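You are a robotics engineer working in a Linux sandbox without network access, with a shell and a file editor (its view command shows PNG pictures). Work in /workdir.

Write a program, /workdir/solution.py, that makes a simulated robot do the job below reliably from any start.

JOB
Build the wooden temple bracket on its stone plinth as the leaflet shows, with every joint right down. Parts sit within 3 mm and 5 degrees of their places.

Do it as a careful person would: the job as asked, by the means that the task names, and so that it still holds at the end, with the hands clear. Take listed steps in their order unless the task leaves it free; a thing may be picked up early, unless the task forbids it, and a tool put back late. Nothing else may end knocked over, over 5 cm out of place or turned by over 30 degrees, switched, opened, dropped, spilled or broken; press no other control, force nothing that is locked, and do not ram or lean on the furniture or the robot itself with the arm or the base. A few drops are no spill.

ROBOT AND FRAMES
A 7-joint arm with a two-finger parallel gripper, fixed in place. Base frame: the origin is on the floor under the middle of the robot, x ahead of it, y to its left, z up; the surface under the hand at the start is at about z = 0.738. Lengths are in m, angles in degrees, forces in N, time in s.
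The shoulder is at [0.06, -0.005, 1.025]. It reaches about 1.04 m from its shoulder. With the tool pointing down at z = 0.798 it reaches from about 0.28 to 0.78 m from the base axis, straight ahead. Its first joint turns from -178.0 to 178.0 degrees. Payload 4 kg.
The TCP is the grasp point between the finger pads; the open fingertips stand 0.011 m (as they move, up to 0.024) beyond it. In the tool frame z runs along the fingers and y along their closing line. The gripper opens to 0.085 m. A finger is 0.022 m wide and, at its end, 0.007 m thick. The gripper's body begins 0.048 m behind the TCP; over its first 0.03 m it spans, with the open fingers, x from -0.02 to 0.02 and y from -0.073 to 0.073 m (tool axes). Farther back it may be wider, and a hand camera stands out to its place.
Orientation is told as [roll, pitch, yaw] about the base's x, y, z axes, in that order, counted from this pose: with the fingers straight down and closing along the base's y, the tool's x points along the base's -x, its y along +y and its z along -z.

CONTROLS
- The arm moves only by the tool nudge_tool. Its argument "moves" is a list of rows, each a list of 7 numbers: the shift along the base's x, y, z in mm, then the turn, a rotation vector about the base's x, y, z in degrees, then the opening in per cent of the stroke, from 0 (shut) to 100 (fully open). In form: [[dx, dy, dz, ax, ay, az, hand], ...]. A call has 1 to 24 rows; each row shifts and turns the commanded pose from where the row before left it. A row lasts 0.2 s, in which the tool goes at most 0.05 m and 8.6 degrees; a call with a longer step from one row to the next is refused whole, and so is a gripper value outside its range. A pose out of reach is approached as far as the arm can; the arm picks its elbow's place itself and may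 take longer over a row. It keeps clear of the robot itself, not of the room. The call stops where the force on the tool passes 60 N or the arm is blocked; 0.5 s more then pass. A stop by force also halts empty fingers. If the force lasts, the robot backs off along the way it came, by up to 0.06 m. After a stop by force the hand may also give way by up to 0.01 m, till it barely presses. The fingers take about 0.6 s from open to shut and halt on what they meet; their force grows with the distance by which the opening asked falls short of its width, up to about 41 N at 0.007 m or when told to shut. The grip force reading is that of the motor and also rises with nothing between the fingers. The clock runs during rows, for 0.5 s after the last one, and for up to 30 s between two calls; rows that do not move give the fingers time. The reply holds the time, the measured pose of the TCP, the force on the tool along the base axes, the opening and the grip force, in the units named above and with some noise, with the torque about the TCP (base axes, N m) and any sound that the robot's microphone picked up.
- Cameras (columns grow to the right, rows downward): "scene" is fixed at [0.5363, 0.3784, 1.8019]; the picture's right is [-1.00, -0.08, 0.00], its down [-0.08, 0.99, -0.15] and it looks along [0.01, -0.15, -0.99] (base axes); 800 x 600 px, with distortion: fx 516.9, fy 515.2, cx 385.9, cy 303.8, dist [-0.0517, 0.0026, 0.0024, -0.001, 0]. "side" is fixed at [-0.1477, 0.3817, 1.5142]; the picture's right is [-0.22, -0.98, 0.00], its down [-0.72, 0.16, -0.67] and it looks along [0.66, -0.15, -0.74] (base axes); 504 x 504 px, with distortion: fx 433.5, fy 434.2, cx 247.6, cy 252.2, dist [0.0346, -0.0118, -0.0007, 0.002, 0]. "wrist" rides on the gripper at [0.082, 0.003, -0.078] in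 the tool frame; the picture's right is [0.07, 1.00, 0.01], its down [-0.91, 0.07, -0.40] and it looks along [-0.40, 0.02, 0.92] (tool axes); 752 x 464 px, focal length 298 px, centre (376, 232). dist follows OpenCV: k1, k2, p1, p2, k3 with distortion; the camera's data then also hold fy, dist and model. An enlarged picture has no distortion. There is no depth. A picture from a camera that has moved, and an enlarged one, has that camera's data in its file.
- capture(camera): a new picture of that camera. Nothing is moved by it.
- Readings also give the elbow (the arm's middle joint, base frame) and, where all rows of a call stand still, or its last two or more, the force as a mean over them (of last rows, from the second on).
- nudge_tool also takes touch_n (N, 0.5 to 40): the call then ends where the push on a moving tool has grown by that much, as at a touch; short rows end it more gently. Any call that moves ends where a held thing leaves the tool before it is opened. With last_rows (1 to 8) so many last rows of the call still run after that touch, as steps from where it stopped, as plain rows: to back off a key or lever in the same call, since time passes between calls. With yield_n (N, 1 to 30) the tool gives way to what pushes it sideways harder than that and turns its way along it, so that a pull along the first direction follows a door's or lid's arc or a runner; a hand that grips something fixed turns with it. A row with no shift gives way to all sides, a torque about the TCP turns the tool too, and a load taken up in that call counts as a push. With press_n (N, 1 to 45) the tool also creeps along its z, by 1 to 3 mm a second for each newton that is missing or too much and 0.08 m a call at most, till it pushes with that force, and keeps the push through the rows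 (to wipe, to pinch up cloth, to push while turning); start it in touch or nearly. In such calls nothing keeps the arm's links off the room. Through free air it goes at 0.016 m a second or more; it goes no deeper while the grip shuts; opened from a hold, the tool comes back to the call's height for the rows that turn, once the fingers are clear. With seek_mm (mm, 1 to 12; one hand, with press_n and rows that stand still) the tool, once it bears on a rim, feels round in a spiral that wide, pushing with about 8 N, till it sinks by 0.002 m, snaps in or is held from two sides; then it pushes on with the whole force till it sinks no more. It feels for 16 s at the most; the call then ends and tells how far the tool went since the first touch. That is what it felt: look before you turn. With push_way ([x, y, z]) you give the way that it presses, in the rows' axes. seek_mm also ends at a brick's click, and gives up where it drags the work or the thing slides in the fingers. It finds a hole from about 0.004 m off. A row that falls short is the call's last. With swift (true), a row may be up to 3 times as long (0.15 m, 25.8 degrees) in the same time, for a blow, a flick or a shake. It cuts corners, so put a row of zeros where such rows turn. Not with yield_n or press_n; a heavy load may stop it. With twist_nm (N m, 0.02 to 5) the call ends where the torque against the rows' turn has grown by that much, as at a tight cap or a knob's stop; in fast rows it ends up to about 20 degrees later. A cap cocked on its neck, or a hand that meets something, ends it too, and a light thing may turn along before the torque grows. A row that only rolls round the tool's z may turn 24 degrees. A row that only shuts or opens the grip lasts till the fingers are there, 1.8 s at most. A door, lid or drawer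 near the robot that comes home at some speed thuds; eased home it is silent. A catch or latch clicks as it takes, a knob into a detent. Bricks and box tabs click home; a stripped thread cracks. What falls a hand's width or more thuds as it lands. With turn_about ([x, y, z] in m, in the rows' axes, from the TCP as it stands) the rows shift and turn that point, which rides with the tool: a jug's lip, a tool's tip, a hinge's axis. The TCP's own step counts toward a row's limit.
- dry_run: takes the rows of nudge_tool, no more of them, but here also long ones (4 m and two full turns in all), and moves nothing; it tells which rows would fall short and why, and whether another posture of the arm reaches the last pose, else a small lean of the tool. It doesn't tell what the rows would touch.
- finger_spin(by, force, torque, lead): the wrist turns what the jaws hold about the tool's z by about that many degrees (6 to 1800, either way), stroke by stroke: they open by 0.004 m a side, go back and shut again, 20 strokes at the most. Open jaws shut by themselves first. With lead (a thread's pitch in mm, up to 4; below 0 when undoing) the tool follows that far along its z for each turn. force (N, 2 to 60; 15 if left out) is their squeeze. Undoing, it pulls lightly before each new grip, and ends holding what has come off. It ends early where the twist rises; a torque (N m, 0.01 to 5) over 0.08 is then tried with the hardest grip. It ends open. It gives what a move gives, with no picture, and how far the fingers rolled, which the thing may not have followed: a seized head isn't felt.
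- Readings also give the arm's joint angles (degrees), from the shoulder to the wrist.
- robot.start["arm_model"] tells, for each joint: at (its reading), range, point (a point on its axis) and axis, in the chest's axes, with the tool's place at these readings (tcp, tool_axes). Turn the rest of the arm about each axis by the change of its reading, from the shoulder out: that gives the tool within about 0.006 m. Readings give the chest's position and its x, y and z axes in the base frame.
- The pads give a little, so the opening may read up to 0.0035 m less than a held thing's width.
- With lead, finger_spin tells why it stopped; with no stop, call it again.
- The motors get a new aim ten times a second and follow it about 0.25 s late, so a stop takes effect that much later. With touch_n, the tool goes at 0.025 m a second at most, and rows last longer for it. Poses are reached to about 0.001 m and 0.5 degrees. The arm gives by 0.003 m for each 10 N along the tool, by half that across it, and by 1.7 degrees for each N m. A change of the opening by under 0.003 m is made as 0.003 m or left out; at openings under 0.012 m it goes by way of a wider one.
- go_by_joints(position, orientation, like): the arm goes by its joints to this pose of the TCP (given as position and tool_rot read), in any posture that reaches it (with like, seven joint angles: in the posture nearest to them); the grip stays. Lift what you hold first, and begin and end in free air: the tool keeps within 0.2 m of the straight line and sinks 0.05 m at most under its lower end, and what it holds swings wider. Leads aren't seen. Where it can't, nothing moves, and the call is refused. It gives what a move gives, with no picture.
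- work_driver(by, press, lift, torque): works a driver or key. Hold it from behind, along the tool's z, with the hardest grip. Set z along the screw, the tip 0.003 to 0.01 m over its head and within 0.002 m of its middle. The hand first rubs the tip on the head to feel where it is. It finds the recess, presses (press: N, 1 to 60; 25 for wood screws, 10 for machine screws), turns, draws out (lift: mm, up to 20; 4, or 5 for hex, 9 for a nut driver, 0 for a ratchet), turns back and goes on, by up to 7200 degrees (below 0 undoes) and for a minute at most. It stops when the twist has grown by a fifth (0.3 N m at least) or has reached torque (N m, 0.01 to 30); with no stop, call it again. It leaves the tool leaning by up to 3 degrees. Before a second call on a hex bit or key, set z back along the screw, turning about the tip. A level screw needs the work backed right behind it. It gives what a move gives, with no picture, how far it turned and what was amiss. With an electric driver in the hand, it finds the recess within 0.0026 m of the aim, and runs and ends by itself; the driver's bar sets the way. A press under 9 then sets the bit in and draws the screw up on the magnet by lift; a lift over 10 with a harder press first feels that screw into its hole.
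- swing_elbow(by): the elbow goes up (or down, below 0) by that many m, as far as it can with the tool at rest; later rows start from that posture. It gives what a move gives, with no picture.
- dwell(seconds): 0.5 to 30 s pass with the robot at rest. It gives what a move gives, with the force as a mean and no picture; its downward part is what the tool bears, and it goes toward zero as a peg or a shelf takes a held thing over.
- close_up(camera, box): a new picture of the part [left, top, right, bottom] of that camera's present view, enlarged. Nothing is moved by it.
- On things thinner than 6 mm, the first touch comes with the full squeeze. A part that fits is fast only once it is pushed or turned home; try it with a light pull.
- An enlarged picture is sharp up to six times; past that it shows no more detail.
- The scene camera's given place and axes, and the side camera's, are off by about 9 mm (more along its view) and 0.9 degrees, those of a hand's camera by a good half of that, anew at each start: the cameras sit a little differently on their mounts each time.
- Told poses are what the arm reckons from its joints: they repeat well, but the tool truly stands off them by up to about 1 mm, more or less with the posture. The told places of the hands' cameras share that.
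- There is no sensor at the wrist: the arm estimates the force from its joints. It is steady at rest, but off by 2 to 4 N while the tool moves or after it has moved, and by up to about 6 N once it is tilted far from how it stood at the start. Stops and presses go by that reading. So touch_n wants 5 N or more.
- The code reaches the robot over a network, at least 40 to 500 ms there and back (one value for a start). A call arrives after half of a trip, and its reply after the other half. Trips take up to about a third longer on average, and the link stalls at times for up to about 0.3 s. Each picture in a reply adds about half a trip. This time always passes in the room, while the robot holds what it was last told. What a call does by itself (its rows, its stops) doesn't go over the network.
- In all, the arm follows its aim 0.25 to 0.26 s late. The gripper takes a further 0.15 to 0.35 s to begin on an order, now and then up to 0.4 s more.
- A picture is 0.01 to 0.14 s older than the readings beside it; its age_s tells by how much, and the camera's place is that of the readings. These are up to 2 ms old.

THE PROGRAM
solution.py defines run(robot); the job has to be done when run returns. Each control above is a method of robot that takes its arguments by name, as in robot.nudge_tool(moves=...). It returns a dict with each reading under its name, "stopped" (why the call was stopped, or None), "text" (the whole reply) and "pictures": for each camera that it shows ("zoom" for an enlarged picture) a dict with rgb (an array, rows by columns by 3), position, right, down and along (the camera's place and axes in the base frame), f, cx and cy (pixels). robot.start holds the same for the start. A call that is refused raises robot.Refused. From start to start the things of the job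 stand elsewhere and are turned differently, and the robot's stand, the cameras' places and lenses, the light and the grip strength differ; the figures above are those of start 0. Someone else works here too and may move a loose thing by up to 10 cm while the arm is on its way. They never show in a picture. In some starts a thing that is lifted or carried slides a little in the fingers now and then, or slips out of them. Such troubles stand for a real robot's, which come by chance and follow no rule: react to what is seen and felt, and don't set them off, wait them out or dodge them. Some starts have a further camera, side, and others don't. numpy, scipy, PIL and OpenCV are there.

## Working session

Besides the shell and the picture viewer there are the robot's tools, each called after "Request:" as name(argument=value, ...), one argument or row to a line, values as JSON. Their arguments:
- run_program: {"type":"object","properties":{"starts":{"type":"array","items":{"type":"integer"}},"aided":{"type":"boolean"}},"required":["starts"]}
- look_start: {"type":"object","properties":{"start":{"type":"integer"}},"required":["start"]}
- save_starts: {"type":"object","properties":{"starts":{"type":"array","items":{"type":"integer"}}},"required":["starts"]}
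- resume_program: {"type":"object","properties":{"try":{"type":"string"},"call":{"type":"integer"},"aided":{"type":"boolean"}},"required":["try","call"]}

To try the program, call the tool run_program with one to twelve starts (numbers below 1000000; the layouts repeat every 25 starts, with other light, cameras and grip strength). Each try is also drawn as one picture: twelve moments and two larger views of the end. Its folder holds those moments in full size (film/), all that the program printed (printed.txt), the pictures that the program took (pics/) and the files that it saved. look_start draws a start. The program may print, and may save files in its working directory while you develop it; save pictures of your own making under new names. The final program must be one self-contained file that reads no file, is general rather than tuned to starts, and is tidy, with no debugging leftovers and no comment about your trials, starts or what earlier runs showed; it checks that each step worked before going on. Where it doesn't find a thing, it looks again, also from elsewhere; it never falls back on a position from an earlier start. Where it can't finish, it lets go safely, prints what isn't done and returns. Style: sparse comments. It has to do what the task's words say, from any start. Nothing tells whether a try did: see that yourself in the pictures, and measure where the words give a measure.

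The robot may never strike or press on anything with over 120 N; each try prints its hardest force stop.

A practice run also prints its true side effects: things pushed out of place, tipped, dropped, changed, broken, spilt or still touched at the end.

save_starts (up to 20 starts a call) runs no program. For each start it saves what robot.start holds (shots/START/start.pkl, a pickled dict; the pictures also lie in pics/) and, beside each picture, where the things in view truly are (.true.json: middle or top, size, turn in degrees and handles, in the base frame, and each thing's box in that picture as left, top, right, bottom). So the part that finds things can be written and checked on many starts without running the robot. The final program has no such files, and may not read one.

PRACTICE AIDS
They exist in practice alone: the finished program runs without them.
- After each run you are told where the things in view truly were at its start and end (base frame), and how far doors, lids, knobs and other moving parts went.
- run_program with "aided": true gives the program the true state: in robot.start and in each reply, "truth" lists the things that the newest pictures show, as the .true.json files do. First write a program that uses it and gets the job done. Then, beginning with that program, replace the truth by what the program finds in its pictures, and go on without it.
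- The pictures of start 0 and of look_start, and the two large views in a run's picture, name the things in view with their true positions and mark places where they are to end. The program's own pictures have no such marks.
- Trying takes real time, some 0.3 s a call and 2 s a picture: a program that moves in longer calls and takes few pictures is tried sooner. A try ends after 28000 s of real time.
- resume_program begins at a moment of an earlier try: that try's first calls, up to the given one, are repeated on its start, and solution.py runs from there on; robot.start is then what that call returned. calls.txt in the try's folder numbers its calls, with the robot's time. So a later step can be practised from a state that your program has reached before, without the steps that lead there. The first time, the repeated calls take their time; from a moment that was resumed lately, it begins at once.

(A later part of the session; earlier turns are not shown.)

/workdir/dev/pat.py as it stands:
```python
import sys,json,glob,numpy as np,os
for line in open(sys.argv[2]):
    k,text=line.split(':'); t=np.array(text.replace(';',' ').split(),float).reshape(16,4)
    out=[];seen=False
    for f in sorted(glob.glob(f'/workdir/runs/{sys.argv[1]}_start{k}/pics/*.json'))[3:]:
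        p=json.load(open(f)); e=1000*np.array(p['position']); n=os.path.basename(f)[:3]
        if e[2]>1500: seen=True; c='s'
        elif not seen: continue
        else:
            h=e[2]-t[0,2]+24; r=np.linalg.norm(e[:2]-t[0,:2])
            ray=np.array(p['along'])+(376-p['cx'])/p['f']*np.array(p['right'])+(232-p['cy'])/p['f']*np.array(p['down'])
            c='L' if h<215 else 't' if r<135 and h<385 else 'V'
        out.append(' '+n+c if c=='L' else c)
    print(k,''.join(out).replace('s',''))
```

Request:
run_program(
  starts=[103,104,105,106,107,108,109,110,111,112,113,114],
)

```text
start 103: the program ran to its end; ended at 804 s after 463 calls; force stops 0; side effects: none; picture: runs/051_start103/film.png
truly, at the start (base frame, m): stone plinth middle [0.56, 0.227, 0.773], turned -49.0 degrees; round column middle [0.637, 0.137, 0.781], turned 164.0 degrees; large cross block middle [0.824, 0.167, 0.763], turned -7.0 degrees; short blue arm middle [0.308, 0.316, 0.763], turned -38.0 degrees; short green arm middle [0.463, 0.11, 0.763], turned 120.0 degrees; grooved block middle [0.707, -0.034, 0.758], turned -171.0 degrees; grooved block middle [0.785, -0.033, 0.758], turned 46.0 degrees; grooved block middle [0.832, -0.061, 0.758], turned 39.0 degrees; grooved block middle [0.679, 0.377, 0.758], turned 77.0 degrees; small cross block middle [0.804, 0.084, 0.758], turned 10.0 degrees; long blue arm middle [0.563, 0.365, 0.763], turned 35.0 degrees; long green arm middle [0.529, 0.438, 0.763], turned -127.0 degrees; grooved block middle [0.681, 0.184, 0.758], turned 64.0 degrees; grooved block middle [0.708, 0.323, 0.758], turned 102.0 degrees; grooved block middle [0.629, -0.063, 0.758], turned 120.0 degrees; grooved block middle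 [0.578, 0.012, 0.758], turned -157.0 degrees
truly, at the end (base frame, m): stone plinth middle [0.56, 0.227, 0.773], turned -49.0 degrees; round column middle [0.56, 0.228, 0.817], turned 131.0 degrees; large cross block middle [0.56, 0.228, 0.856], turned 41.0 degrees; short blue arm middle [0.559, 0.228, 0.876], turned 131.0 degrees; short green arm middle [0.56, 0.228, 0.876], turned -139.0 degrees; grooved block middle [0.502, 0.295, 0.935], turned -139.0 degrees; grooved block middle [0.625, 0.286, 0.935], turned 131.0 degrees; grooved block middle [0.493, 0.169, 0.935], turned -48.0 degrees; grooved block middle [0.594, 0.259, 0.896], turned 42.0 degrees; small cross block middle [0.559, 0.228, 0.896], turned 41.0 degrees; long blue arm middle [0.559, 0.228, 0.914], turned -49.0 degrees; long green arm middle [0.559, 0.228, 0.914], turned 42.0 degrees; grooved block middle [0.59, 0.193, 0.896], turned 131.0 degrees; grooved block middle [0.529, 0.263, 0.896], turned -49.0 degrees; grooved block middle [0.617, 0.161, 0.935], turned -139.0 degrees; grooved block middle [0.525, 0.197, 0.896], turned 41.0 degrees

start 104: the program ran to its end; ended at 676 s after 430 calls; force stops 0; side effects: none; picture: runs/051_start104/film.png
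truly, at the start (base frame, m): stone plinth middle [0.516, 0.271, 0.764], turned -161.0 degrees; round column middle [0.62, 0.417, 0.771], turned -22.0 degrees; large cross block middle [0.69, 0.151, 0.755], turned -64.0 degrees; short blue arm middle [0.208, 0.548, 0.755], turned -56.0 degrees; short green arm middle [0.309, 0.431, 0.755], turned -40.0 degrees; grooved block middle [0.778, 0.345, 0.749], turned -92.0 degrees; grooved block middle [0.368, 0.356, 0.749], turned 104.0 degrees; grooved block middle [0.67, 0.04, 0.749], turned 175.0 degrees; grooved block middle [0.627, 0.106, 0.749], turned 110.0 degrees; small cross block middle [0.494, 0.381, 0.749], turned 103.0 degrees; long blue arm middle [0.524, 0.498, 0.755], turned -133.0 degrees; long green arm middle [0.435, 0.485, 0.755], turned 49.0 degrees; grooved block middle [0.617, 0.311, 0.749], turned -171.0 degrees; grooved block middle [0.811, 0.08, 0.749], turned -161.0 degrees; grooved block middle [0.698, 0.418, 0.749], turned -154.0 degrees; grooved block middle [0.763, 0.226, 0.749], turned 86.0 degrees
truly, at the end (base frame, m): stone plinth middle [0.516, 0.271, 0.764], turned -161.0 degrees; round column middle [0.516, 0.271, 0.805], turned 19.0 degrees; large cross block middle [0.516, 0.271, 0.842], turned -161.0 degrees; short blue arm middle [0.516, 0.271, 0.86], turned 19.0 degrees; short green arm middle [0.516, 0.271, 0.86], turned 109.0 degrees; grooved block middle [0.594, 0.298, 0.916], turned -71.0 degrees; grooved block middle [0.557, 0.285, 0.879], turned -160.0 degrees; grooved block middle [0.543, 0.192, 0.916], turned -162.0 degrees; grooved block middle [0.53, 0.229, 0.879], turned -71.0 degrees; small cross block middle [0.516, 0.271, 0.879], turned -161.0 degrees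; long blue arm middle [0.516, 0.271, 0.897], turned -161.0 degrees; long green arm middle [0.516, 0.271, 0.897], turned 109.0 degrees; grooved block middle [0.475, 0.256, 0.879], turned -161.0 degrees; grooved block middle [0.488, 0.349, 0.916], turned -161.0 degrees; grooved block middle [0.501, 0.312, 0.879], turned -71.0 degrees; grooved block middle [0.437, 0.243, 0.916], turned 108.0 degrees

start 105: the program ran to its end; ended at 870 s after 515 calls; force stops 0; side effects: none; picture: runs/051_start105/film.png
truly, at the start (base frame, m): stone plinth middle [0.558, 0.377, 0.775], turned -14.0 degrees; round column middle [0.614, 0.115, 0.783], turned 0.0 degrees; large cross block middle [0.718, 0.352, 0.766], turned 37.0 degrees; short blue arm middle [0.352, 0.319, 0.766], turned 140.0 degrees; short green arm middle [0.169, 0.378, 0.766], turned 150.0 degrees; grooved block middle [0.398, 0.229, 0.76], turned 123.0 degrees; grooved block middle [0.693, 0.124, 0.76], turned -49.0 degrees; grooved block middle [0.679, 0.057, 0.76], turned -47.0 degrees; grooved block middle [0.526, 0.083, 0.76], turned 26.0 degrees; small cross block middle [0.547, 0.198, 0.76], turned 80.0 degrees; long blue arm middle [0.336, 0.515, 0.766], turned 57.0 degrees; long green arm middle [0.23, 0.566, 0.766], turned 45.0 degrees; grooved block middle [0.752, 0.212, 0.76], turned 114.0 degrees; grooved block middle [0.474, 0.218, 0.76], turned -78.0 degrees; grooved block middle [0.791, 0.101, 0.76], turned 28.0 degrees; grooved block middle [0.651, 0.278, 0.76], turned -63.0 degrees
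truly, at the end (base frame, m): stone plinth middle [0.558, 0.377, 0.775], turned -14.0 degrees; round column middle [0.558, 0.377, 0.82], turned -14.0 degrees; large cross block middle [0.558, 0.377, 0.859], turned 74.0 degrees; short blue arm middle [0.558, 0.377, 0.878], turned -16.0 degrees; short green arm middle [0.558, 0.378, 0.878], turned -105.0 degrees; grooved block middle [0.57, 0.422, 0.899], turned -105.0 degrees; grooved block middle [0.643, 0.354, 0.938], turned -103.0 degrees; grooved block middle [0.582, 0.463, 0.938], turned 167.0 degrees; grooved block middle [0.472, 0.4, 0.938], turned -103.0 degrees; small cross block middle [0.558, 0.378, 0.899], turned -15.0 degrees; long blue arm middle [0.558, 0.377, 0.917], turned -15.0 degrees; long green arm middle [0.558, 0.377, 0.917], turned -105.0 degrees; grooved block middle [0.546, 0.333, 0.899], turned 75.0 degrees; grooved block middle [0.513, 0.39, 0.899], turned -15.0 degrees; grooved block middle [0.535, 0.292, 0.938], turned -14.0 degrees; grooved block middle [0.603, 0.365, 0.899], turned 164.0 degrees

start 106: the program ran to its end; ended at 735 s after 448 calls; force stops 0; side effects: none; picture: runs/051_start106/film.png
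truly, at the start (base frame, m): stone plinth middle [0.645, 0.318, 0.765], turned -50.0 degrees; round column middle [0.468, 0.193, 0.772], turned -144.0 degrees; large cross block middle [0.56, 0.212, 0.756], turned 75.0 degrees; short blue arm middle [0.323, 0.258, 0.756], turned -33.0 degrees; short green arm middle [0.208, 0.377, 0.756], turned -42.0 degrees; grooved block middle [0.444, 0.312, 0.751], turned 179.0 degrees; grooved block middle [0.732, -0.039, 0.751], turned -3.0 degrees; grooved block middle [0.686, 0.063, 0.751], turned -21.0 degrees; grooved block middle [0.542, 0.082, 0.751], turned 153.0 degrees; small cross block middle [0.496, 0.128, 0.751], turned -71.0 degrees; long blue arm middle [0.386, 0.573, 0.756], turned -140.0 degrees; long green arm middle [0.355, 0.319, 0.756], turned -39.0 degrees; grooved block middle [0.776, -0.065, 0.751], turned -122.0 degrees; grooved block middle [0.728, 0.149, 0.751], turned 133.0 degrees; grooved block middle [0.733, -0.116, 0.751], turned 62.0 degrees; grooved block middle [0.895, 0.238, 0.751], turned 101.0 degrees
truly, at the end (base frame, m): stone plinth middle [0.645, 0.318, 0.765], turned -50.0 degrees; round column middle [0.645, 0.318, 0.805], turned 130.0 degrees; large cross block middle [0.645, 0.318, 0.841], turned -49.0 degrees; short blue arm middle [0.645, 0.318, 0.859], turned 131.0 degrees; short green arm middle [0.645, 0.318, 0.859], turned 41.0 degrees; grooved block middle [0.617, 0.351, 0.877], turned -49.0 degrees; grooved block middle [0.591, 0.38, 0.913], turned 41.0 degrees; grooved block middle [0.613, 0.29, 0.877], turned 41.0 degrees; grooved block middle [0.677, 0.346, 0.877], turned -139.0 degrees; small cross block middle [0.645, 0.318, 0.877], turned -139.0 degrees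; long blue arm middle [0.645, 0.318, 0.894], turned 131.0 degrees; long green arm middle [0.645, 0.318, 0.894], turned 41.0 degrees; grooved block middle [0.706, 0.371, 0.913], turned -50.0 degrees; grooved block middle [0.673, 0.286, 0.877], turned 131.0 degrees; grooved block middle [0.584, 0.265, 0.913], turned 131.0 degrees; grooved block middle [0.698, 0.258, 0.913], turned 41.0 degrees

start 107: the program ran to its end; ended at 679 s after 424 calls; force stops 0; side effects: none; picture: runs/051_start107/film.png
truly, at the start (base frame, m): stone plinth middle [0.622, 0.314, 0.755], turned -18.0 degrees; round column middle [0.503, 0.174, 0.761], turned 168.0 degrees; large cross block middle [0.788, 0.16, 0.746], turned 114.0 degrees; short blue arm middle [0.351, 0.244, 0.746], turned -49.0 degrees; short green arm middle [0.253, 0.373, 0.746], turned -73.0 degrees; grooved block middle [0.845, 0.269, 0.741], turned 14.0 degrees; grooved block middle [0.793, -0.038, 0.741], turned 157.0 degrees; grooved block middle [0.866, 0.088, 0.741], turned 80.0 degrees; grooved block middle [0.601, 0.054, 0.741], turned -131.0 degrees; small cross block middle [0.505, 0.291, 0.741], turned -64.0 degrees; long blue arm middle [0.343, 0.546, 0.746], turned -137.0 degrees; long green arm middle [0.299, 0.562, 0.746], turned 38.0 degrees; grooved block middle [0.646, 0.124, 0.741], turned -69.0 degrees; grooved block middle [0.735, 0.251, 0.741], turned 22.0 degrees; grooved block middle [0.66, 0.015, 0.741], turned -42.0 degrees; grooved block middle [0.648, 0.185, 0.741], turned -173.0 degrees
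truly, at the end (base frame, m): stone plinth middle [0.622, 0.314, 0.755], turned -18.0 degrees; round column middle [0.622, 0.314, 0.794], turned 72.0 degrees; large cross block middle [0.622, 0.314, 0.828], turned 162.0 degrees; short blue arm middle [0.622, 0.314, 0.845], turned -18.0 degrees; short green arm middle [0.622, 0.314, 0.845], turned 72.0 degrees; grooved block middle [0.609, 0.275, 0.862], turned 72.0 degrees; grooved block middle [0.597, 0.239, 0.897], turned 162.0 degrees; grooved block middle [0.645, 0.387, 0.897], turned 162.0 degrees; grooved block middle [0.695, 0.29, 0.897], turned 73.0 degrees; small cross block middle [0.621, 0.314, 0.862], turned -108.0 degrees; long blue arm middle [0.621, 0.314, 0.879], turned 162.0 degrees; long green arm middle [0.621, 0.314, 0.879], turned -108.0 degrees; grooved block middle [0.634, 0.353, 0.862], turned 72.0 degrees; grooved block middle [0.66, 0.301, 0.862], turned -18.0 degrees; grooved block middle [0.547, 0.338, 0.897], turned 72.0 degrees; grooved block middle [0.583, 0.327, 0.862], turned -18.0 degrees

start 108: the program ran to its end; ended at 841 s after 465 calls; force stops 0; side effects: none; picture: runs/051_start108/film.png
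truly, at the start (base frame, m): stone plinth middle [0.571, 0.159, 0.762], turned -176.0 degrees; round column middle [0.685, 0.15, 0.769], turned -138.0 degrees; large cross block middle [0.709, -0.087, 0.753], turned -26.0 degrees; short blue arm middle [0.452, 0.474, 0.753], turned 81.0 degrees; short green arm middle [0.458, 0.332, 0.753], turned -106.0 degrees; grooved block middle [0.516, 0.004, 0.747], turned 57.0 degrees; grooved block middle [0.552, -0.157, 0.747], turned 27.0 degrees; grooved block middle [0.412, -0.252, 0.747], turned 128.0 degrees; grooved block middle [0.661, -0.193, 0.747], turned -51.0 degrees; small cross block middle [0.432, 0.047, 0.747], turned 23.0 degrees; long blue arm middle [0.657, 0.458, 0.753], turned -14.0 degrees; long green arm middle [0.691, 0.311, 0.753], turned -13.0 degrees; grooved block middle [0.627, -0.078, 0.747], turned -47.0 degrees; grooved block middle [0.643, 0.014, 0.747], turned -159.0 degrees; grooved block middle [0.562, 0.046, 0.747], turned -107.0 degrees; grooved block middle [0.444, 0.231, 0.747], turned -136.0 degrees
truly, at the end (base frame, m): stone plinth middle [0.571, 0.159, 0.762], turned -176.0 degrees; round column middle [0.571, 0.158, 0.805], turned 94.0 degrees; large cross block middle [0.571, 0.158, 0.843], turned 4.0 degrees; short blue arm middle [0.571, 0.158, 0.862], turned 4.0 degrees; short green arm middle [0.571, 0.158, 0.862], turned 94.0 degrees; grooved block middle [0.568, 0.203, 0.882], turned -86.0 degrees; grooved block middle [0.657, 0.163, 0.919], turned -86.0 degrees; grooved block middle [0.565, 0.243, 0.919], turned 4.0 degrees; grooved block middle [0.577, 0.072, 0.919], turned 3.0 degrees; small cross block middle [0.571, 0.158, 0.881], turned -86.0 degrees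; long blue arm middle [0.571, 0.158, 0.899], turned 4.0 degrees; long green arm middle [0.571, 0.157, 0.899], turned 94.0 degrees; grooved block middle [0.486, 0.152, 0.919], turned 94.0 degrees; grooved block middle [0.574, 0.113, 0.881], turned 94.0 degrees; grooved block middle [0.526, 0.155, 0.882], turned -176.0 degrees; grooved block middle [0.616, 0.161, 0.882], turned 4.0 degrees

start 109: the program ran to its end; ended at 766 s after 453 calls; force stops 0; side effects: none; picture: runs/051_start109/film.png
truly, at the start (base frame, m): stone plinth middle [0.432, 0.208, 0.762], turned 169.0 degrees; round column middle [0.767, 0.255, 0.77], turned 49.0 degrees; large cross block middle [0.633, 0.004, 0.753], turned -114.0 degrees; short blue arm middle [0.533, 0.409, 0.753], turned 69.0 degrees; short green arm middle [0.21, 0.322, 0.753], turned 122.0 degrees; grooved block middle [0.299, 0.176, 0.747], turned -28.0 degrees; grooved block middle [0.535, 0.036, 0.747], turned 55.0 degrees; grooved block middle [0.63, -0.087, 0.747], turned 138.0 degrees; grooved block middle [0.606, 0.238, 0.747], turned 71.0 degrees; small cross block middle [0.466, 0.02, 0.747], turned 154.0 degrees; long blue arm middle [0.382, 0.414, 0.753], turned 44.0 degrees; long green arm middle [0.336, 0.305, 0.753], turned 43.0 degrees; grooved block middle [0.562, 0.321, 0.747], turned -52.0 degrees; grooved block middle [0.735, -0.002, 0.747], turned 107.0 degrees; grooved block middle [0.739, 0.154, 0.747], turned -129.0 degrees; grooved block middle [0.589, 0.159, 0.747], turned 56.0 degrees
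truly, at the end (base frame, m): stone plinth middle [0.432, 0.208, 0.762], turned 169.0 degrees; round column middle [0.432, 0.207, 0.807], turned 80.0 degrees; large cross block middle [0.432, 0.208, 0.846], turned 80.0 degrees; short blue arm middle [0.432, 0.208, 0.865], turned -11.0 degrees; short green arm middle [0.432, 0.208, 0.865], turned -101.0 degrees; grooved block middle [0.387, 0.217, 0.886], turned -11.0 degrees; grooved block middle [0.345, 0.224, 0.925], turned -101.0 degrees; grooved block middle [0.415, 0.121, 0.925], turned -11.0 degrees; grooved block middle [0.441, 0.253, 0.886], turned -101.0 degrees; small cross block middle [0.432, 0.208, 0.886], turned -11.0 degrees; long blue arm middle [0.432, 0.208, 0.904], turned -11.0 degrees; long green arm middle [0.432, 0.208, 0.904], turned 79.0 degrees; grooved block middle [0.423, 0.162, 0.886], turned 79.0 degrees; grooved block middle [0.449, 0.295, 0.925], turned 169.0 degrees; grooved block middle [0.519, 0.191, 0.925], turned -101.0 degrees; grooved block middle [0.478, 0.199, 0.886], turned 169.0 degrees

start 110: the program ran to its end; ended at 703 s after 419 calls; force stops 0; side effects: none; picture: runs/051_start110/film.png
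truly, at the start (base frame, m): stone plinth middle [0.538, 0.29, 0.757], turned 180.0 degrees; round column middle [0.344, 0.206, 0.764], turned 54.0 degrees; large cross block middle [0.637, 0.027, 0.747], turned -153.0 degrees; short blue arm middle [0.322, 0.622, 0.748], turned -77.0 degrees; short green arm middle [0.315, 0.342, 0.747], turned -86.0 degrees; grooved block middle [0.592, -0.073, 0.742], turned 105.0 degrees; grooved block middle [0.721, 0.081, 0.742], turned -37.0 degrees; grooved block middle [0.453, -0.044, 0.742], turned 40.0 degrees; grooved block middle [0.577, 0.169, 0.742], turned 130.0 degrees; small cross block middle [0.592, 0.109, 0.742], turned 10.0 degrees; long blue arm middle [0.516, 0.577, 0.748], turned -179.0 degrees; long green arm middle [0.42, 0.474, 0.747], turned -9.0 degrees; grooved block middle [0.718, 0.155, 0.742], turned 54.0 degrees; grooved block middle [0.495, 0.052, 0.742], turned -6.0 degrees; grooved block middle [0.41, 0.096, 0.742], turned -46.0 degrees; grooved block middle [0.517, 0.144, 0.742], turned 147.0 degrees
truly, at the end (base frame, m): stone plinth middle [0.538, 0.29, 0.757], turned 180.0 degrees; round column middle [0.538, 0.29, 0.799], turned -90.0 degrees; large cross block middle [0.538, 0.29, 0.837], turned -90.0 degrees; short blue arm middle [0.539, 0.289, 0.856], turned 180.0 degrees; short green arm middle [0.538, 0.289, 0.856], turned 90.0 degrees; grooved block middle [0.538, 0.375, 0.913], turned 180.0 degrees; grooved block middle [0.624, 0.289, 0.913], turned -90.0 degrees; grooved block middle [0.539, 0.204, 0.913], turned 0.0 degrees; grooved block middle [0.494, 0.29, 0.875], turned 180.0 degrees; small cross block middle [0.538, 0.29, 0.875], turned -90.0 degrees; long blue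 arm middle [0.538, 0.289, 0.893], turned 180.0 degrees; long green arm middle [0.538, 0.289, 0.893], turned 90.0 degrees; grooved block middle [0.538, 0.244, 0.875], turned 90.0 degrees; grooved block middle [0.453, 0.29, 0.913], turned 90.0 degrees; grooved block middle [0.538, 0.334, 0.875], turned 90.0 degrees; grooved block middle [0.584, 0.289, 0.875], turned 180.0 degrees

start 111: the program ran to its end; ended at 806 s after 417 calls; force stops 0; side effects: none; picture: runs/051_start111/film.png
truly, at the start (base frame, m): stone plinth middle [0.605, 0.214, 0.765], turned -29.0 degrees; round column middle [0.696, -0.146, 0.772], turned 66.0 degrees; large cross block middle [0.517, 0.121, 0.756], turned 80.0 degrees; short blue arm middle [0.263, 0.557, 0.756], turned -134.0 degrees; short green arm middle [0.16, 0.39, 0.756], turned 131.0 degrees; grooved block middle [0.796, 0.036, 0.751], turned -118.0 degrees; grooved block middle [0.31, 0.254, 0.751], turned -73.0 degrees; grooved block middle [0.714, -0.013, 0.751], turned -42.0 degrees; grooved block middle [0.578, 0.064, 0.751], turned -115.0 degrees; small cross block middle [0.663, 0.024, 0.751], turned -103.0 degrees; long blue arm middle [0.53, 0.308, 0.756], turned 57.0 degrees; long green arm middle [0.409, 0.417, 0.756], turned 50.0 degrees; grooved block middle [0.791, -0.032, 0.751], turned -10.0 degrees; grooved block middle [0.473, 0.011, 0.751], turned -99.0 degrees; grooved block middle [0.63, -0.052, 0.751], turned -103.0 degrees; grooved block middle [0.412, 0.073, 0.751], turned 4.0 degrees
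truly, at the end (base frame, m): stone plinth middle [0.605, 0.214, 0.765], turned -29.0 degrees; round column middle [0.605, 0.215, 0.806], turned 152.0 degrees; large cross block middle [0.605, 0.215, 0.842], turned -28.0 degrees; short blue arm middle [0.605, 0.215, 0.86], turned -28.0 degrees; short green arm middle [0.605, 0.215, 0.86], turned -118.0 degrees; grooved block middle [0.678, 0.176, 0.914], turned -118.0 degrees; grooved block middle [0.644, 0.288, 0.914], turned 152.0 degrees; grooved block middle [0.585, 0.177, 0.879], turned 63.0 degrees; grooved block middle [0.643, 0.195, 0.879], turned -28.0 degrees; small cross block middle [0.605, 0.215, 0.879], turned 152.0 degrees; long blue arm middle [0.605, 0.215, 0.895], turned 152.0 degrees; long green arm middle [0.606, 0.215, 0.895], turned 62.0 degrees; grooved block middle [0.567, 0.143, 0.914], turned -29.0 degrees; grooved block middle [0.625, 0.253, 0.879], turned 62.0 degrees; grooved block middle [0.533, 0.253, 0.914], turned -118.0 degrees; grooved block middle [0.568, 0.235, 0.879], turned 152.0 degrees

start 112: the program ran to its end; ended at 774 s after 447 calls; force stops 0; side effects: none; picture: runs/051_start112/film.png
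truly, at the start (base frame, m): stone plinth middle [0.569, 0.363, 0.769], turned 151.0 degrees; round column middle [0.639, 0.474, 0.776], turned -14.0 degrees; large cross block middle [0.766, 0.369, 0.759], turned -136.0 degrees; short blue arm middle [0.142, 0.564, 0.759], turned -62.0 degrees; short green arm middle [0.247, 0.437, 0.759], turned 114.0 degrees; grooved block middle [0.502, 0.205, 0.754], turned 150.0 degrees; grooved block middle [0.618, 0.149, 0.754], turned 18.0 degrees; grooved block middle [0.645, 0.233, 0.754], turned 71.0 degrees; grooved block middle [0.727, 0.237, 0.754], turned -7.0 degrees; small cross block middle [0.451, 0.405, 0.754], turned 34.0 degrees; long blue arm middle [0.225, 0.562, 0.759], turned -51.0 degrees; long green arm middle [0.411, 0.494, 0.759], turned 45.0 degrees; grooved block middle [0.566, 0.12, 0.754], turned -39.0 degrees; grooved block middle [0.492, 0.496, 0.754], turned -4.0 degrees; grooved block middle [0.815, 0.285, 0.754], turned 141.0 degrees; grooved block middle [0.645, 0.03, 0.754], turned -93.0 degrees
truly, at the end (base frame, m): stone plinth middle [0.569, 0.363, 0.769], turned 151.0 degrees; round column middle [0.569, 0.363, 0.812], turned -29.0 degrees; large cross block middle [0.569, 0.362, 0.85], turned -118.0 degrees; short blue arm middle [0.568, 0.362, 0.869], turned -28.0 degrees; short green arm middle [0.568, 0.362, 0.869], turned -118.0 degrees; grooved block middle [0.547, 0.322, 0.889], turned -118.0 degrees; grooved block middle [0.493, 0.403, 0.927], turned 62.0 degrees; grooved block middle [0.528, 0.383, 0.889], turned 152.0 degrees; grooved block middle [0.59, 0.402, 0.889], turned 62.0 degrees; small cross block middle [0.569, 0.362, 0.889], turned 152.0 degrees; long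 blue arm middle [0.568, 0.362, 0.907], turned 152.0 degrees; long green arm middle [0.568, 0.362, 0.907], turned -118.0 degrees; grooved block middle [0.645, 0.322, 0.927], turned 62.0 degrees; grooved block middle [0.608, 0.341, 0.889], turned 152.0 degrees; grooved block middle [0.528, 0.286, 0.927], turned 152.0 degrees; grooved block middle [0.609, 0.438, 0.927], turned -28.0 degrees

start 113: the program ran to its end; ended at 984 s after 497 calls; force stops 0; side effects: none; picture: runs/051_start113/film.png
truly, at the start (base frame, m): stone plinth middle [0.553, 0.311, 0.76], turned 58.0 degrees; round column middle [0.774, -0.076, 0.768], turned -35.0 degrees; large cross block middle [0.569, 0.134, 0.751], turned -165.0 degrees; short blue arm middle [0.351, 0.294, 0.751], turned 126.0 degrees; short green arm middle [0.252, 0.442, 0.751], turned -176.0 degrees; grooved block middle [0.565, 0.025, 0.746], turned 86.0 degrees; grooved block middle [0.488, 0.15, 0.746], turned 66.0 degrees; grooved block middle [0.741, 0.002, 0.746], turned -65.0 degrees; grooved block middle [0.636, 0.205, 0.746], turned 179.0 degrees; small cross block middle [0.665, -0.042, 0.746], turned 163.0 degrees; long blue arm middle [0.478, 0.469, 0.751], turned -146.0 degrees; long green arm middle [0.438, 0.516, 0.751], turned 48.0 degrees; grooved block middle [0.905, 0.164, 0.746], turned 16.0 degrees; grooved block middle [0.673, 0.067, 0.746], turned 164.0 degrees; grooved block middle [0.732, 0.169, 0.746], turned -130.0 degrees; grooved block middle [0.823, 0.118, 0.746], turned 8.0 degrees
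truly, at the end (base frame, m): stone plinth middle [0.553, 0.311, 0.76], turned 58.0 degrees; round column middle [0.553, 0.311, 0.803], turned 58.0 degrees; large cross block middle [0.553, 0.311, 0.841], turned 149.0 degrees; short blue arm middle [0.553, 0.311, 0.86], turned -121.0 degrees; short green arm middle [0.553, 0.311, 0.86], turned -31.0 degrees; grooved block middle [0.597, 0.385, 0.918], turned 149.0 degrees; grooved block middle [0.53, 0.272, 0.88], turned -121.0 degrees; grooved block middle [0.479, 0.356, 0.918], turned -121.0 degrees; grooved block middle [0.576, 0.35, 0.88], turned 59.0 degrees; small cross block middle [0.553, 0.311, 0.88], turned 59.0 degrees; long blue arm middle [0.553, 0.311, 0.898], turned -121.0 degrees; long green arm middle [0.552, 0.312, 0.898], turned -31.0 degrees; grooved block middle [0.627, 0.267, 0.918], turned 59.0 degrees; grooved block middle [0.592, 0.288, 0.88], turned 149.0 degrees; grooved block middle [0.514, 0.334, 0.88], turned 149.0 degrees; grooved block middle [0.508, 0.237, 0.918], turned -31.0 degrees

start 114: the program ran to its end; ended at 672 s after 422 calls; force stops 0; side effects: none; picture: runs/051_start114/film.png
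truly, at the start (base frame, m): stone plinth middle [0.512, 0.301, 0.761], turned -37.0 degrees; round column middle [0.807, 0.269, 0.768], turned -134.0 degrees; large cross block middle [0.664, 0.121, 0.752], turned 174.0 degrees; short blue arm middle [0.277, 0.333, 0.752], turned 49.0 degrees; short green arm middle [0.135, 0.419, 0.752], turned -84.0 degrees; grooved block middle [0.561, 0.125, 0.746], turned -62.0 degrees; grooved block middle [0.695, -0.069, 0.746], turned -41.0 degrees; grooved block middle [0.831, 0.331, 0.746], turned -125.0 degrees; grooved block middle [0.566, 0.018, 0.746], turned 130.0 degrees; small cross block middle [0.797, 0.016, 0.746], turned -28.0 degrees; long blue arm middle [0.283, 0.528, 0.752], turned -134.0 degrees; long green arm middle [0.443, 0.214, 0.752], turned -45.0 degrees; grooved block middle [0.749, 0.048, 0.746], turned -176.0 degrees; grooved block middle [0.656, 0.351, 0.746], turned 4.0 degrees; grooved block middle [0.617, 0.245, 0.746], turned -61.0 degrees; grooved block middle [0.721, 0.194, 0.746], turned 83.0 degrees
truly, at the end (base frame, m): stone plinth middle [0.512, 0.301, 0.761], turned -37.0 degrees; round column middle [0.513, 0.301, 0.804], turned -127.0 degrees; large cross block middle [0.513, 0.301, 0.842], turned 53.0 degrees; short blue arm middle [0.513, 0.301, 0.861], turned -37.0 degrees; short green arm middle [0.513, 0.301, 0.861], turned 53.0 degrees; grooved block middle [0.54, 0.337, 0.881], turned 53.0 degrees; grooved block middle [0.461, 0.233, 0.919], turned 143.0 degrees; grooved block middle [0.444, 0.353, 0.919], turned -127.0 degrees; grooved block middle [0.582, 0.25, 0.919], turned -127.0 degrees; small cross block middle [0.513, 0.302, 0.881], turned 53.0 degrees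; long blue arm middle [0.513, 0.302, 0.899], turned -37.0 degrees; long green arm middle [0.513, 0.302, 0.899], turned 53.0 degrees; grooved block middle [0.565, 0.37, 0.919], turned 142.0 degrees; grooved block middle [0.477, 0.329, 0.881], turned -37.0 degrees; grooved block middle [0.55, 0.274, 0.881], turned -37.0 degrees; grooved block middle [0.486, 0.265, 0.881], turned 53.0 degrees
```

```bash
cd /workdir; cat > /tmp/t051.txt <<'E'
103: 560 227 773 -49; 560 228 817 131; 560 228 856 41; 559 228 876 131; 560 228 876 -139; 502 295 935 -139; 625 286 935 131; 493 169 935 -48; 594 259 896 42; 559 228 896 41; 559 228 914 -49; 559 228 914 42; 590 193 896 131; 529 263 896 -49; 617 161 935 -139; 525 197 896 41
104: 516 271 764 -161; 516 271 805 19; 516 271 842 -161; 516 271 860 19; 516 271 860 109; 594 298 916 -71; 557 285 879 -160; 543 192 916 -162; 530 229 879 -71; 516 271 879 -161; 516 271 897 -161; 516 271 897 109; 475 256 879 -161; 488 349 916 -161; 501 312 879 -71; 437 243 916 108
105: 558 377 775 -14; 558 377 820 -14; 558 377 859 74; 558 377 878 -16; 558 378 878 -105; 570 422 899 -105; 643 354 938 -103; 582 463 938 167; 472 400 938 -103; 558 378 899 -15; 558 377 917 -15; 558 377 917 -105; 546 333 899 75; 513 390 899 -15; 535 292 938 -14; 603 365 899 164
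106: 645 318 765 -50; 645 318 805 130; 645 318 841 -49; 645 318 859 131; 645 318 859 41; 617 351 877 -49; 591 380 913 41; 613 290 877 41; 677 346 877 -139; 645 318 877 -139; 645 318 894 131; 645 318 894 41; 706 371 913 -50; 673 286 877 131; 584 265 913 131; 698 258 913 41
107: 622 314 755 -18; 622 314 794 72; 622 314 828 162; 622 314 845 -18; 622 314 845 72; 609 275 862 72; 597 239 897 162; 645 387 897 162; 695 290 897 73; 621 314 862 -108; 621 314 879 162; 621 314 879 -108; 634 353 862 72; 660 301 862 -18; 547 338 897 72; 583 327 862 -18
108: 571 159 762 -176; 571 158 805 94; 571 158 843 4; 571 158 862 4; 571 158 862 94; 568 203 882 -86; 657 163 919 -86; 565 243 919 4; 577 72 919 3; 571 158 881 -86; 571 158 899 4; 571 157 899 94; 486 152 919 94; 574 113 881 94; 526 155 882 -176; 616 161 882 4
109: 432 208 762 169; 432 207 807 80; 432 208 846 80; 432 208 865 -11; 432 208 865 -101; 387 217 886 -11; 345 224 925 -101; 415 121 925 -11; 441 253 886 -101; 432 208 886 -11; 432 208 904 -11; 432 208 904 79; 423 162 886 79; 449 295 925 169; 519 191 925 -101; 478 199 886 169
110: 538 290 757 180; 538 290 799 -90; 538 290 837 -90; 539 289 856 180; 538 289 856 90; 538 375 913 180; 624 289 913 -90; 539 204 913 0; 494 290 875 180; 538 290 875 -90; 538 289 893 180; 538 289 893 90; 538 244 875 90; 453 290 913 90; 538 334 875 90; 584 289 875 180
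111: 605 214 765 -29; 605 215 806 152; 605 215 842 -28; 605 215 860 -28; 605 215 860 -118; 678 176 914 -118; 644 288 914 152; 585 177 879 63; 643 195 879 -28; 605 215 879 152; 605 215 895 152; 606 215 895 62; 567 143 914 -29; 625 253 879 62; 533 253 914 -118; 568 235 879 152
112: 569 363 769 151; 569 363 812 -29; 569 362 850 -118; 568 362 869 -28; 568 362 869 -118; 547 322 889 -118; 493 403 927 62; 528 383 889 152; 590 402 889 62; 569 362 889 152; 568 362 907 152; 568 362 907 -118; 645 322 927 62; 608 341 889 152; 528 286 927 152; 609 438 927 -28
113: 553 311 760 58; 553 311 803 58; 553 311 841 149; 553 311 860 -121; 553 311 860 -31; 597 385 918 149; 530 272 880 -121; 479 356 918 -121; 576 350 880 59; 553 311 880 59; 553 311 898 -121; 552 312 898 -31; 627 267 918 59; 592 288 880 149; 514 334 880 149; 508 237 918 -31
114: 512 301 761 -37; 513 301 804 -127; 513 301 842 53; 513 301 861 -37; 513 301 861 53; 540 337 881 53; 461 233 919 143; 444 353 919 -127; 582 250 919 -127; 513 302 881 53; 513 302 899 -37; 513 302 899 53; 565 370 919 142; 477 329 881 -37; 550 274 881 -37; 486 265 881 53
E
cat runs/051_*/printed.txt; cat dev/meas2.py | head -50; python dev/meas2.py 051 /tmp/t051.txt; python dev/pat.py 051 /tmp/t051.txt
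```

```text
import sys,json,glob,types
sys.path.insert(0,'/workdir')
from solution import *
from PIL import Image
ORDER=["plinth","column","large cross block","short blue arm","short green arm"]+["grooved block"]*4+["small cross block","long blue arm","long green arm"]+["grooved block"]*4
def load(f,m):
    p=json.load(open(f[:-3]+'json'));p['rgb']=np.array(Image.open(f).convert('RGB'));return View(p,m)
def measure(folder,text):
    t=np.array(text.replace(';',' ').split(),float).reshape(16,4)
    top=t[t[:,2]>t[:,2].max()-3]; s=np.linalg.norm(top[:,:2]-top[:,:2].mean(0),axis=1).mean()/82
    files=sorted(glob.glob(folder+'/pics/*.png'))[3:]; m=Mount()
    first=[load(f,m) for f in itertools.takewhile(lambda f:'zoom' in f,files)]
    last=[load(f,m) for f in files[-3:]]
    pl=Part('plinth',frame([*t[0,:2],t[0,2]-24*s])@turn(t[0,3]*Z),s)
    site=Site.__new__(Site); site.seats=leaflet(); site.seats[0].part=pl; site.loose=[]
    site.arm=types.SimpleNamespace(mounts={'wrist':m}); site.table_points=fan(pl.pose[:3,3],range(0,360,10),(100,120,140))
    try: site.calibrate_on_plinth(first)
    except Trouble as e: print(e)
    site.scale=s; pl.pose=levelled(pl.pose)
    twins={q:site.nominal(q) for q in site.seats[1:]}; tw=list(twins.values())
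    for v in last:
        c=[p.at(p.pose) for p in tw[2:]]
        search([v],Freedom(c,frame(c[-1].centre,v.pose[:3,:3]),[1]*6),[5,5,5,0,0,0],0.8); v.drift=tw[2].centre-c[0].centre
    used=[v for v in first if v.drift.any()]; site.scale=s
    fr=[loose(pl,2,2,2),ScaleFreedom([pl],0.02),MountFreedom(m,[3,3,3,.5,.5,.5]),Freedom(tw,frame(pl.centre),[3,3,3,0,0,2])]+[DriftFreedom([v],0.3) for v in used+last]+[loose(p,1,1.5) for p in tw]
    fit(used,[pl],fr[:3]+fr[4:4+len(used)],rounds=(0.6,))
    import solution
    old=solution.trace_all
    solution.trace_all=lambda views,parts,others,reach,stride=1: old(used,[pl],[],reach)+old(last,parts,[],reach)
    fit(used+last,[pl]+tw,fr,rounds=(1.5,0.8,0.4)); solution.trace_all=old
    off={q:(p.centre-site.nominal(q).centre)[:2] for q,p in twins.items()}
    # the truth again, with the plinth's turn and the size unrounded, and its middle as near as rounding allows
    yaw=heading(pl.pose[:,0]); mid=t[0,:2]+0.3*(t[1,:2]-t[0,:2])
    P=frame([*mid,0])@turn(yaw*Z); d=[]
    for kind,row in zip(ORDER,t):
        d.append(min(np.linalg.norm(apply(P,s*q.model.pose[:3,3])[:2]-row[:2]) for q in site.seats if q.kind==kind))
    g=lambda f:max(np.linalg.norm(o) for q,o in off.items() if f(q))
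    print(folder[-8:],'yaw %.2f s %.3f/%.3f truth %.1f | pictures: top blocks %.1f beams %.1f'%(yaw,s,pl.scale,max(d),g(lambda q:q.step==10),g(lambda q:q.step>10)),
      'shift truth',(top[:,:2].mean(0)-mid).round(1),'pics',np.mean([o for q,o in off.items() if q.step==10],0).round(1),flush=True)
for line in open(sys.argv[2]):
    k,text=line.split(':'); measure(f'/workdir/runs/{sys.argv[1]}_start{k}',text)
start103 yaw -48.54 s 1.076/1.080 truth 1.6 | pictures: top blocks 1.5 beams 0.9 shift truth [-0.8  0.4] pics [-0.6 -0.2]
start104 yaw -161.23 s 1.014/1.013 truth 1.5 | pictures: top blocks 1.8 beams 1.2 shift truth [-0.5 -0.5] pics [-0.9 -0.3]
start105 yaw -14.36 s 1.081/1.083 truth 2.0 | pictures: top blocks 2.3 beams 2.6 shift truth [0.  0.2] pics [ 0.4 -0.5]
start106 yaw -49.48 s 0.987/0.988 truth 1.6 | pictures: top blocks 1.1 beams 1.3 shift truth [-0.2  0.5] pics [-0.3  0.3]
start107 yaw -17.90 s 0.949/0.953 truth 1.5 | pictures: top blocks 2.1 beams 2.2 shift truth [-1.  -0.5] pics [-1.3 -1. ]
start108 yaw -176.01 s 1.045/1.046 truth 1.7 | pictures: top blocks 1.5 beams 2.1 shift truth [ 0.2 -1.2] pics [ 0.7 -0.8]
start109 yaw 169.32 s 1.080/1.073 truth 0.9 | pictures: top blocks 1.4 beams 1.3 shift truth [0.  0.1] pics [0.  0.9]
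start110 yaw 179.70 s 1.043/1.043 truth 1.5 | pictures: top blocks 1.0 beams 0.6 shift truth [ 0.5 -0.5] pics [-0.2  0.2]
start111 yaw -28.57 s 1.001/0.998 truth 1.6 | pictures: top blocks 1.3 beams 0.8 shift truth [0.5 0.7] pics [0.2 0.3]
start112 yaw 151.66 s 1.050/1.052 truth 1.9 | pictures: top blocks 1.1 beams 1.6 shift truth [-0.2 -0.8] pics [-0.1 -0.6]
start113 yaw 58.44 s 1.053/1.054 truth 1.4 | pictures: top blocks 1.2 beams 1.0 shift truth [-0.2  0.2] pics [-0.5  0.1]
start114 yaw -37.23 s 1.049/1.053 truth 1.8 | pictures: top blocks 1.2 beams 0.8 shift truth [0.7 0.5] pics [0.6 0. ]
103 VtVVVV 105L 108L 112L 114L 117L 120L 124Lt 134L 136Lt 143Ltttt 160Ltttt 181Ltttt 201Ltttt 221Ltttt 240Ltttt 260Ltttt 282Ltttt 300Ltttt 318Ltttt 339LVVVV 357Ltttt 375LVVVV 393Ltttt 410Ltttt 429Ltttt 451LttttVVV 480LttttVVV
104  067Lt 078L 081Lt 088Ltttt 108Ltttt 128Ltttt 152Ltttt 175Ltttt 197Ltttt 216Ltttt 238Ltttt 256Ltttt 276Ltttt 295Ltttt 317Ltttt 335Ltttt 352Ltttt 370Ltttt 390Ltttt 409LVVVVVVVV 443LttttVVV
105  065Lt 079L 082Lt 089Ltttt 108Ltttt 129Ltttt 150Ltttt 169Ltttt 192Ltttt 210Ltttt 229Ltttt 246Ltttt 267Ltttt 287LVVVV 309Ltttt 327LVVVV 346Ltttt 364LVVVV 382Ltttt 401LttttVVVt 435LVVV 450LttttVVV 479LttttVVVtVVVtVVVtVVV
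106  066L 073L 077L 080Lt 087Ltt 103Lt 109Ltttt 130Ltttt 151Ltttt 170Ltttt 193Ltttt 217Ltttt 235Ltttt 252Lttttt 275LttttVVV 303Ltttt 321Ltttt 340Ltttt 361Ltttt 378L 385L 394Lttttt 419Ltttt 438LttttVVV 467LttttVVV
107  070L 078L 081L 084Lt 091Ltt 104Lt 110Ltttt 129Ltttt 154Ltttt 174Ltttt 195Ltttt 215Ltttt 234Ltttt 252Ltttt 272Ltttt 292LtVVV 313Ltttt 331Ltttt 352Ltttt 369LVVVV 387Ltttt 406LtttttVVV 437LtttttVVV
108 VVVVVV 099L 101L 105L 108L 115L 124Lt 134L 136Lt 143Ltttt 161Ltttt 179Ltttt 200Ltttt 218Ltttt 239Ltttt 258Ltttt 280Ltttt 298Ltttt 316Ltttt 337Ltttt 359LVVVV 377Ltttt 399LVVVV 417LVVVV 436Ltttt 455LttttVVV 483LVVVVVVV
109 VtV 089Lt 100L 103Lt 110Ltttt 129Ltttt 149Ltttt 169Ltttt 190Ltttt 212Ltttt 230Ltttt 250Ltttt 269Ltttt 287Ltttt 309Ltttt 328LVVVV 346Ltttt 366Ltttt 382LVVtVVt 402LVVVV 421Ltttt 440LttttVVV 470LttttVVV
110 VtVtV 077L 085L 091L 094L 097L 101Ltt 113Lt 119Ltttt 140Ltttt 161Ltttt 180Ltttt 199Ltttt 217Ltttt 236Ltttt 254Ltttt 274Ltttt 295Ltttt 313LVVVV 331Ltttt 349LVVVV 367Ltttt 387Ltttt 405LttttVVV 435LttttVVV
111  067Lt 079L 082Lt 089Ltttt 109Ltttt 131Ltttt 152Ltttt 172Ltttt 192Ltttt 213Ltttt 234Ltttt 254Ltttt 273Ltttt 293LVVVV 311Ltttt 331LVVVV 349Ltttt 366Ltttt 385Ltttt 407LttttVVV 435LttttVVV
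112 Vtt 074Lt 085L 088Lt 095Ltttt 115Ltttt 136Ltttt 157Ltttt 178Ltttt 198Ltttt 219Ltttt 239Ltttt 260Ltttt 282Ltttttttttt 325Ltttt 343LtVVV 361Ltttt 379LVttt 400Ltttt 417Ltttt 437LttttVVV 465LttttVVV
113 V 071L 078L 087LVVV 101L 103L 107L 110L 117L 120L 122Lt 129Ltttt 147Ltttt 166Ltttt 188Ltttt 209Ltttt 230Ltttt 249Ltttt 266Ltttt 283Ltttt 302Ltttt 324LttVV 343Ltttt 362Ltttt 383Ltttt 400LttttVtVVVVtVV 451Ltttt 470LttttVVV 498LttttVVVtVVV
114  068Lt 079L 082Lt 089Ltt 102Lt 108Ltttt 128Ltttt 149Ltttt 170Ltttt 188Ltttt 207Ltttt 226Ltttt 248Ltttt 268Ltttt 289LVVVV 306LVVVV 325LVVVV 344Ltttt 362Lttttt 389Ltttt 409LttttVVV 437LttttVVV
```

```bash
cd /workdir; python - <<'E'
import cv2,glob,numpy as np
ims=[]
for k in range(103,115):
    f=sorted(glob.glob(f'runs/051_start{k}/pics/*.png'))[-2]
    im=cv2.resize(cv2.imread(f),(500,308)); cv2.putText(im,str(k),(5,22),0,0.8,(0,0,255),2); ims.append(im)
cv2.imwrite('/tmp/m.png',np.vstack([np.hstack(ims[i:i+3]) for i in range(0,12,3)]))
E
cat dev/pat.py
```

```text
import sys,json,glob,numpy as np,os
for line in open(sys.argv[2]):
    k,text=line.split(':'); t=np.array(text.replace(';',' ').split(),float).reshape(16,4)
    out=[];seen=False
    for f in sorted(glob.glob(f'/workdir/runs/{sys.argv[1]}_start{k}/pics/*.json'))[3:]:
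        p=json.load(open(f)); e=1000*np.array(p['position']); n=os.path.basename(f)[:3]
        if e[2]>1500: seen=True; c='s'
        elif not seen: continue
        else:
            h=e[2]-t[0,2]+24; r=np.linalg.norm(e[:2]-t[0,:2])
            ray=np.array(p['along'])+(376-p['cx'])/p['f']*np.array(p['right'])+(232-p['cy'])/p['f']*np.array(p['down'])
            c='L' if h<215 else 't' if r<135 and h<385 else 'V'
        out.append(' '+n+c if c=='L' else c)
    print(k,''.join(out).replace('s',''))
```

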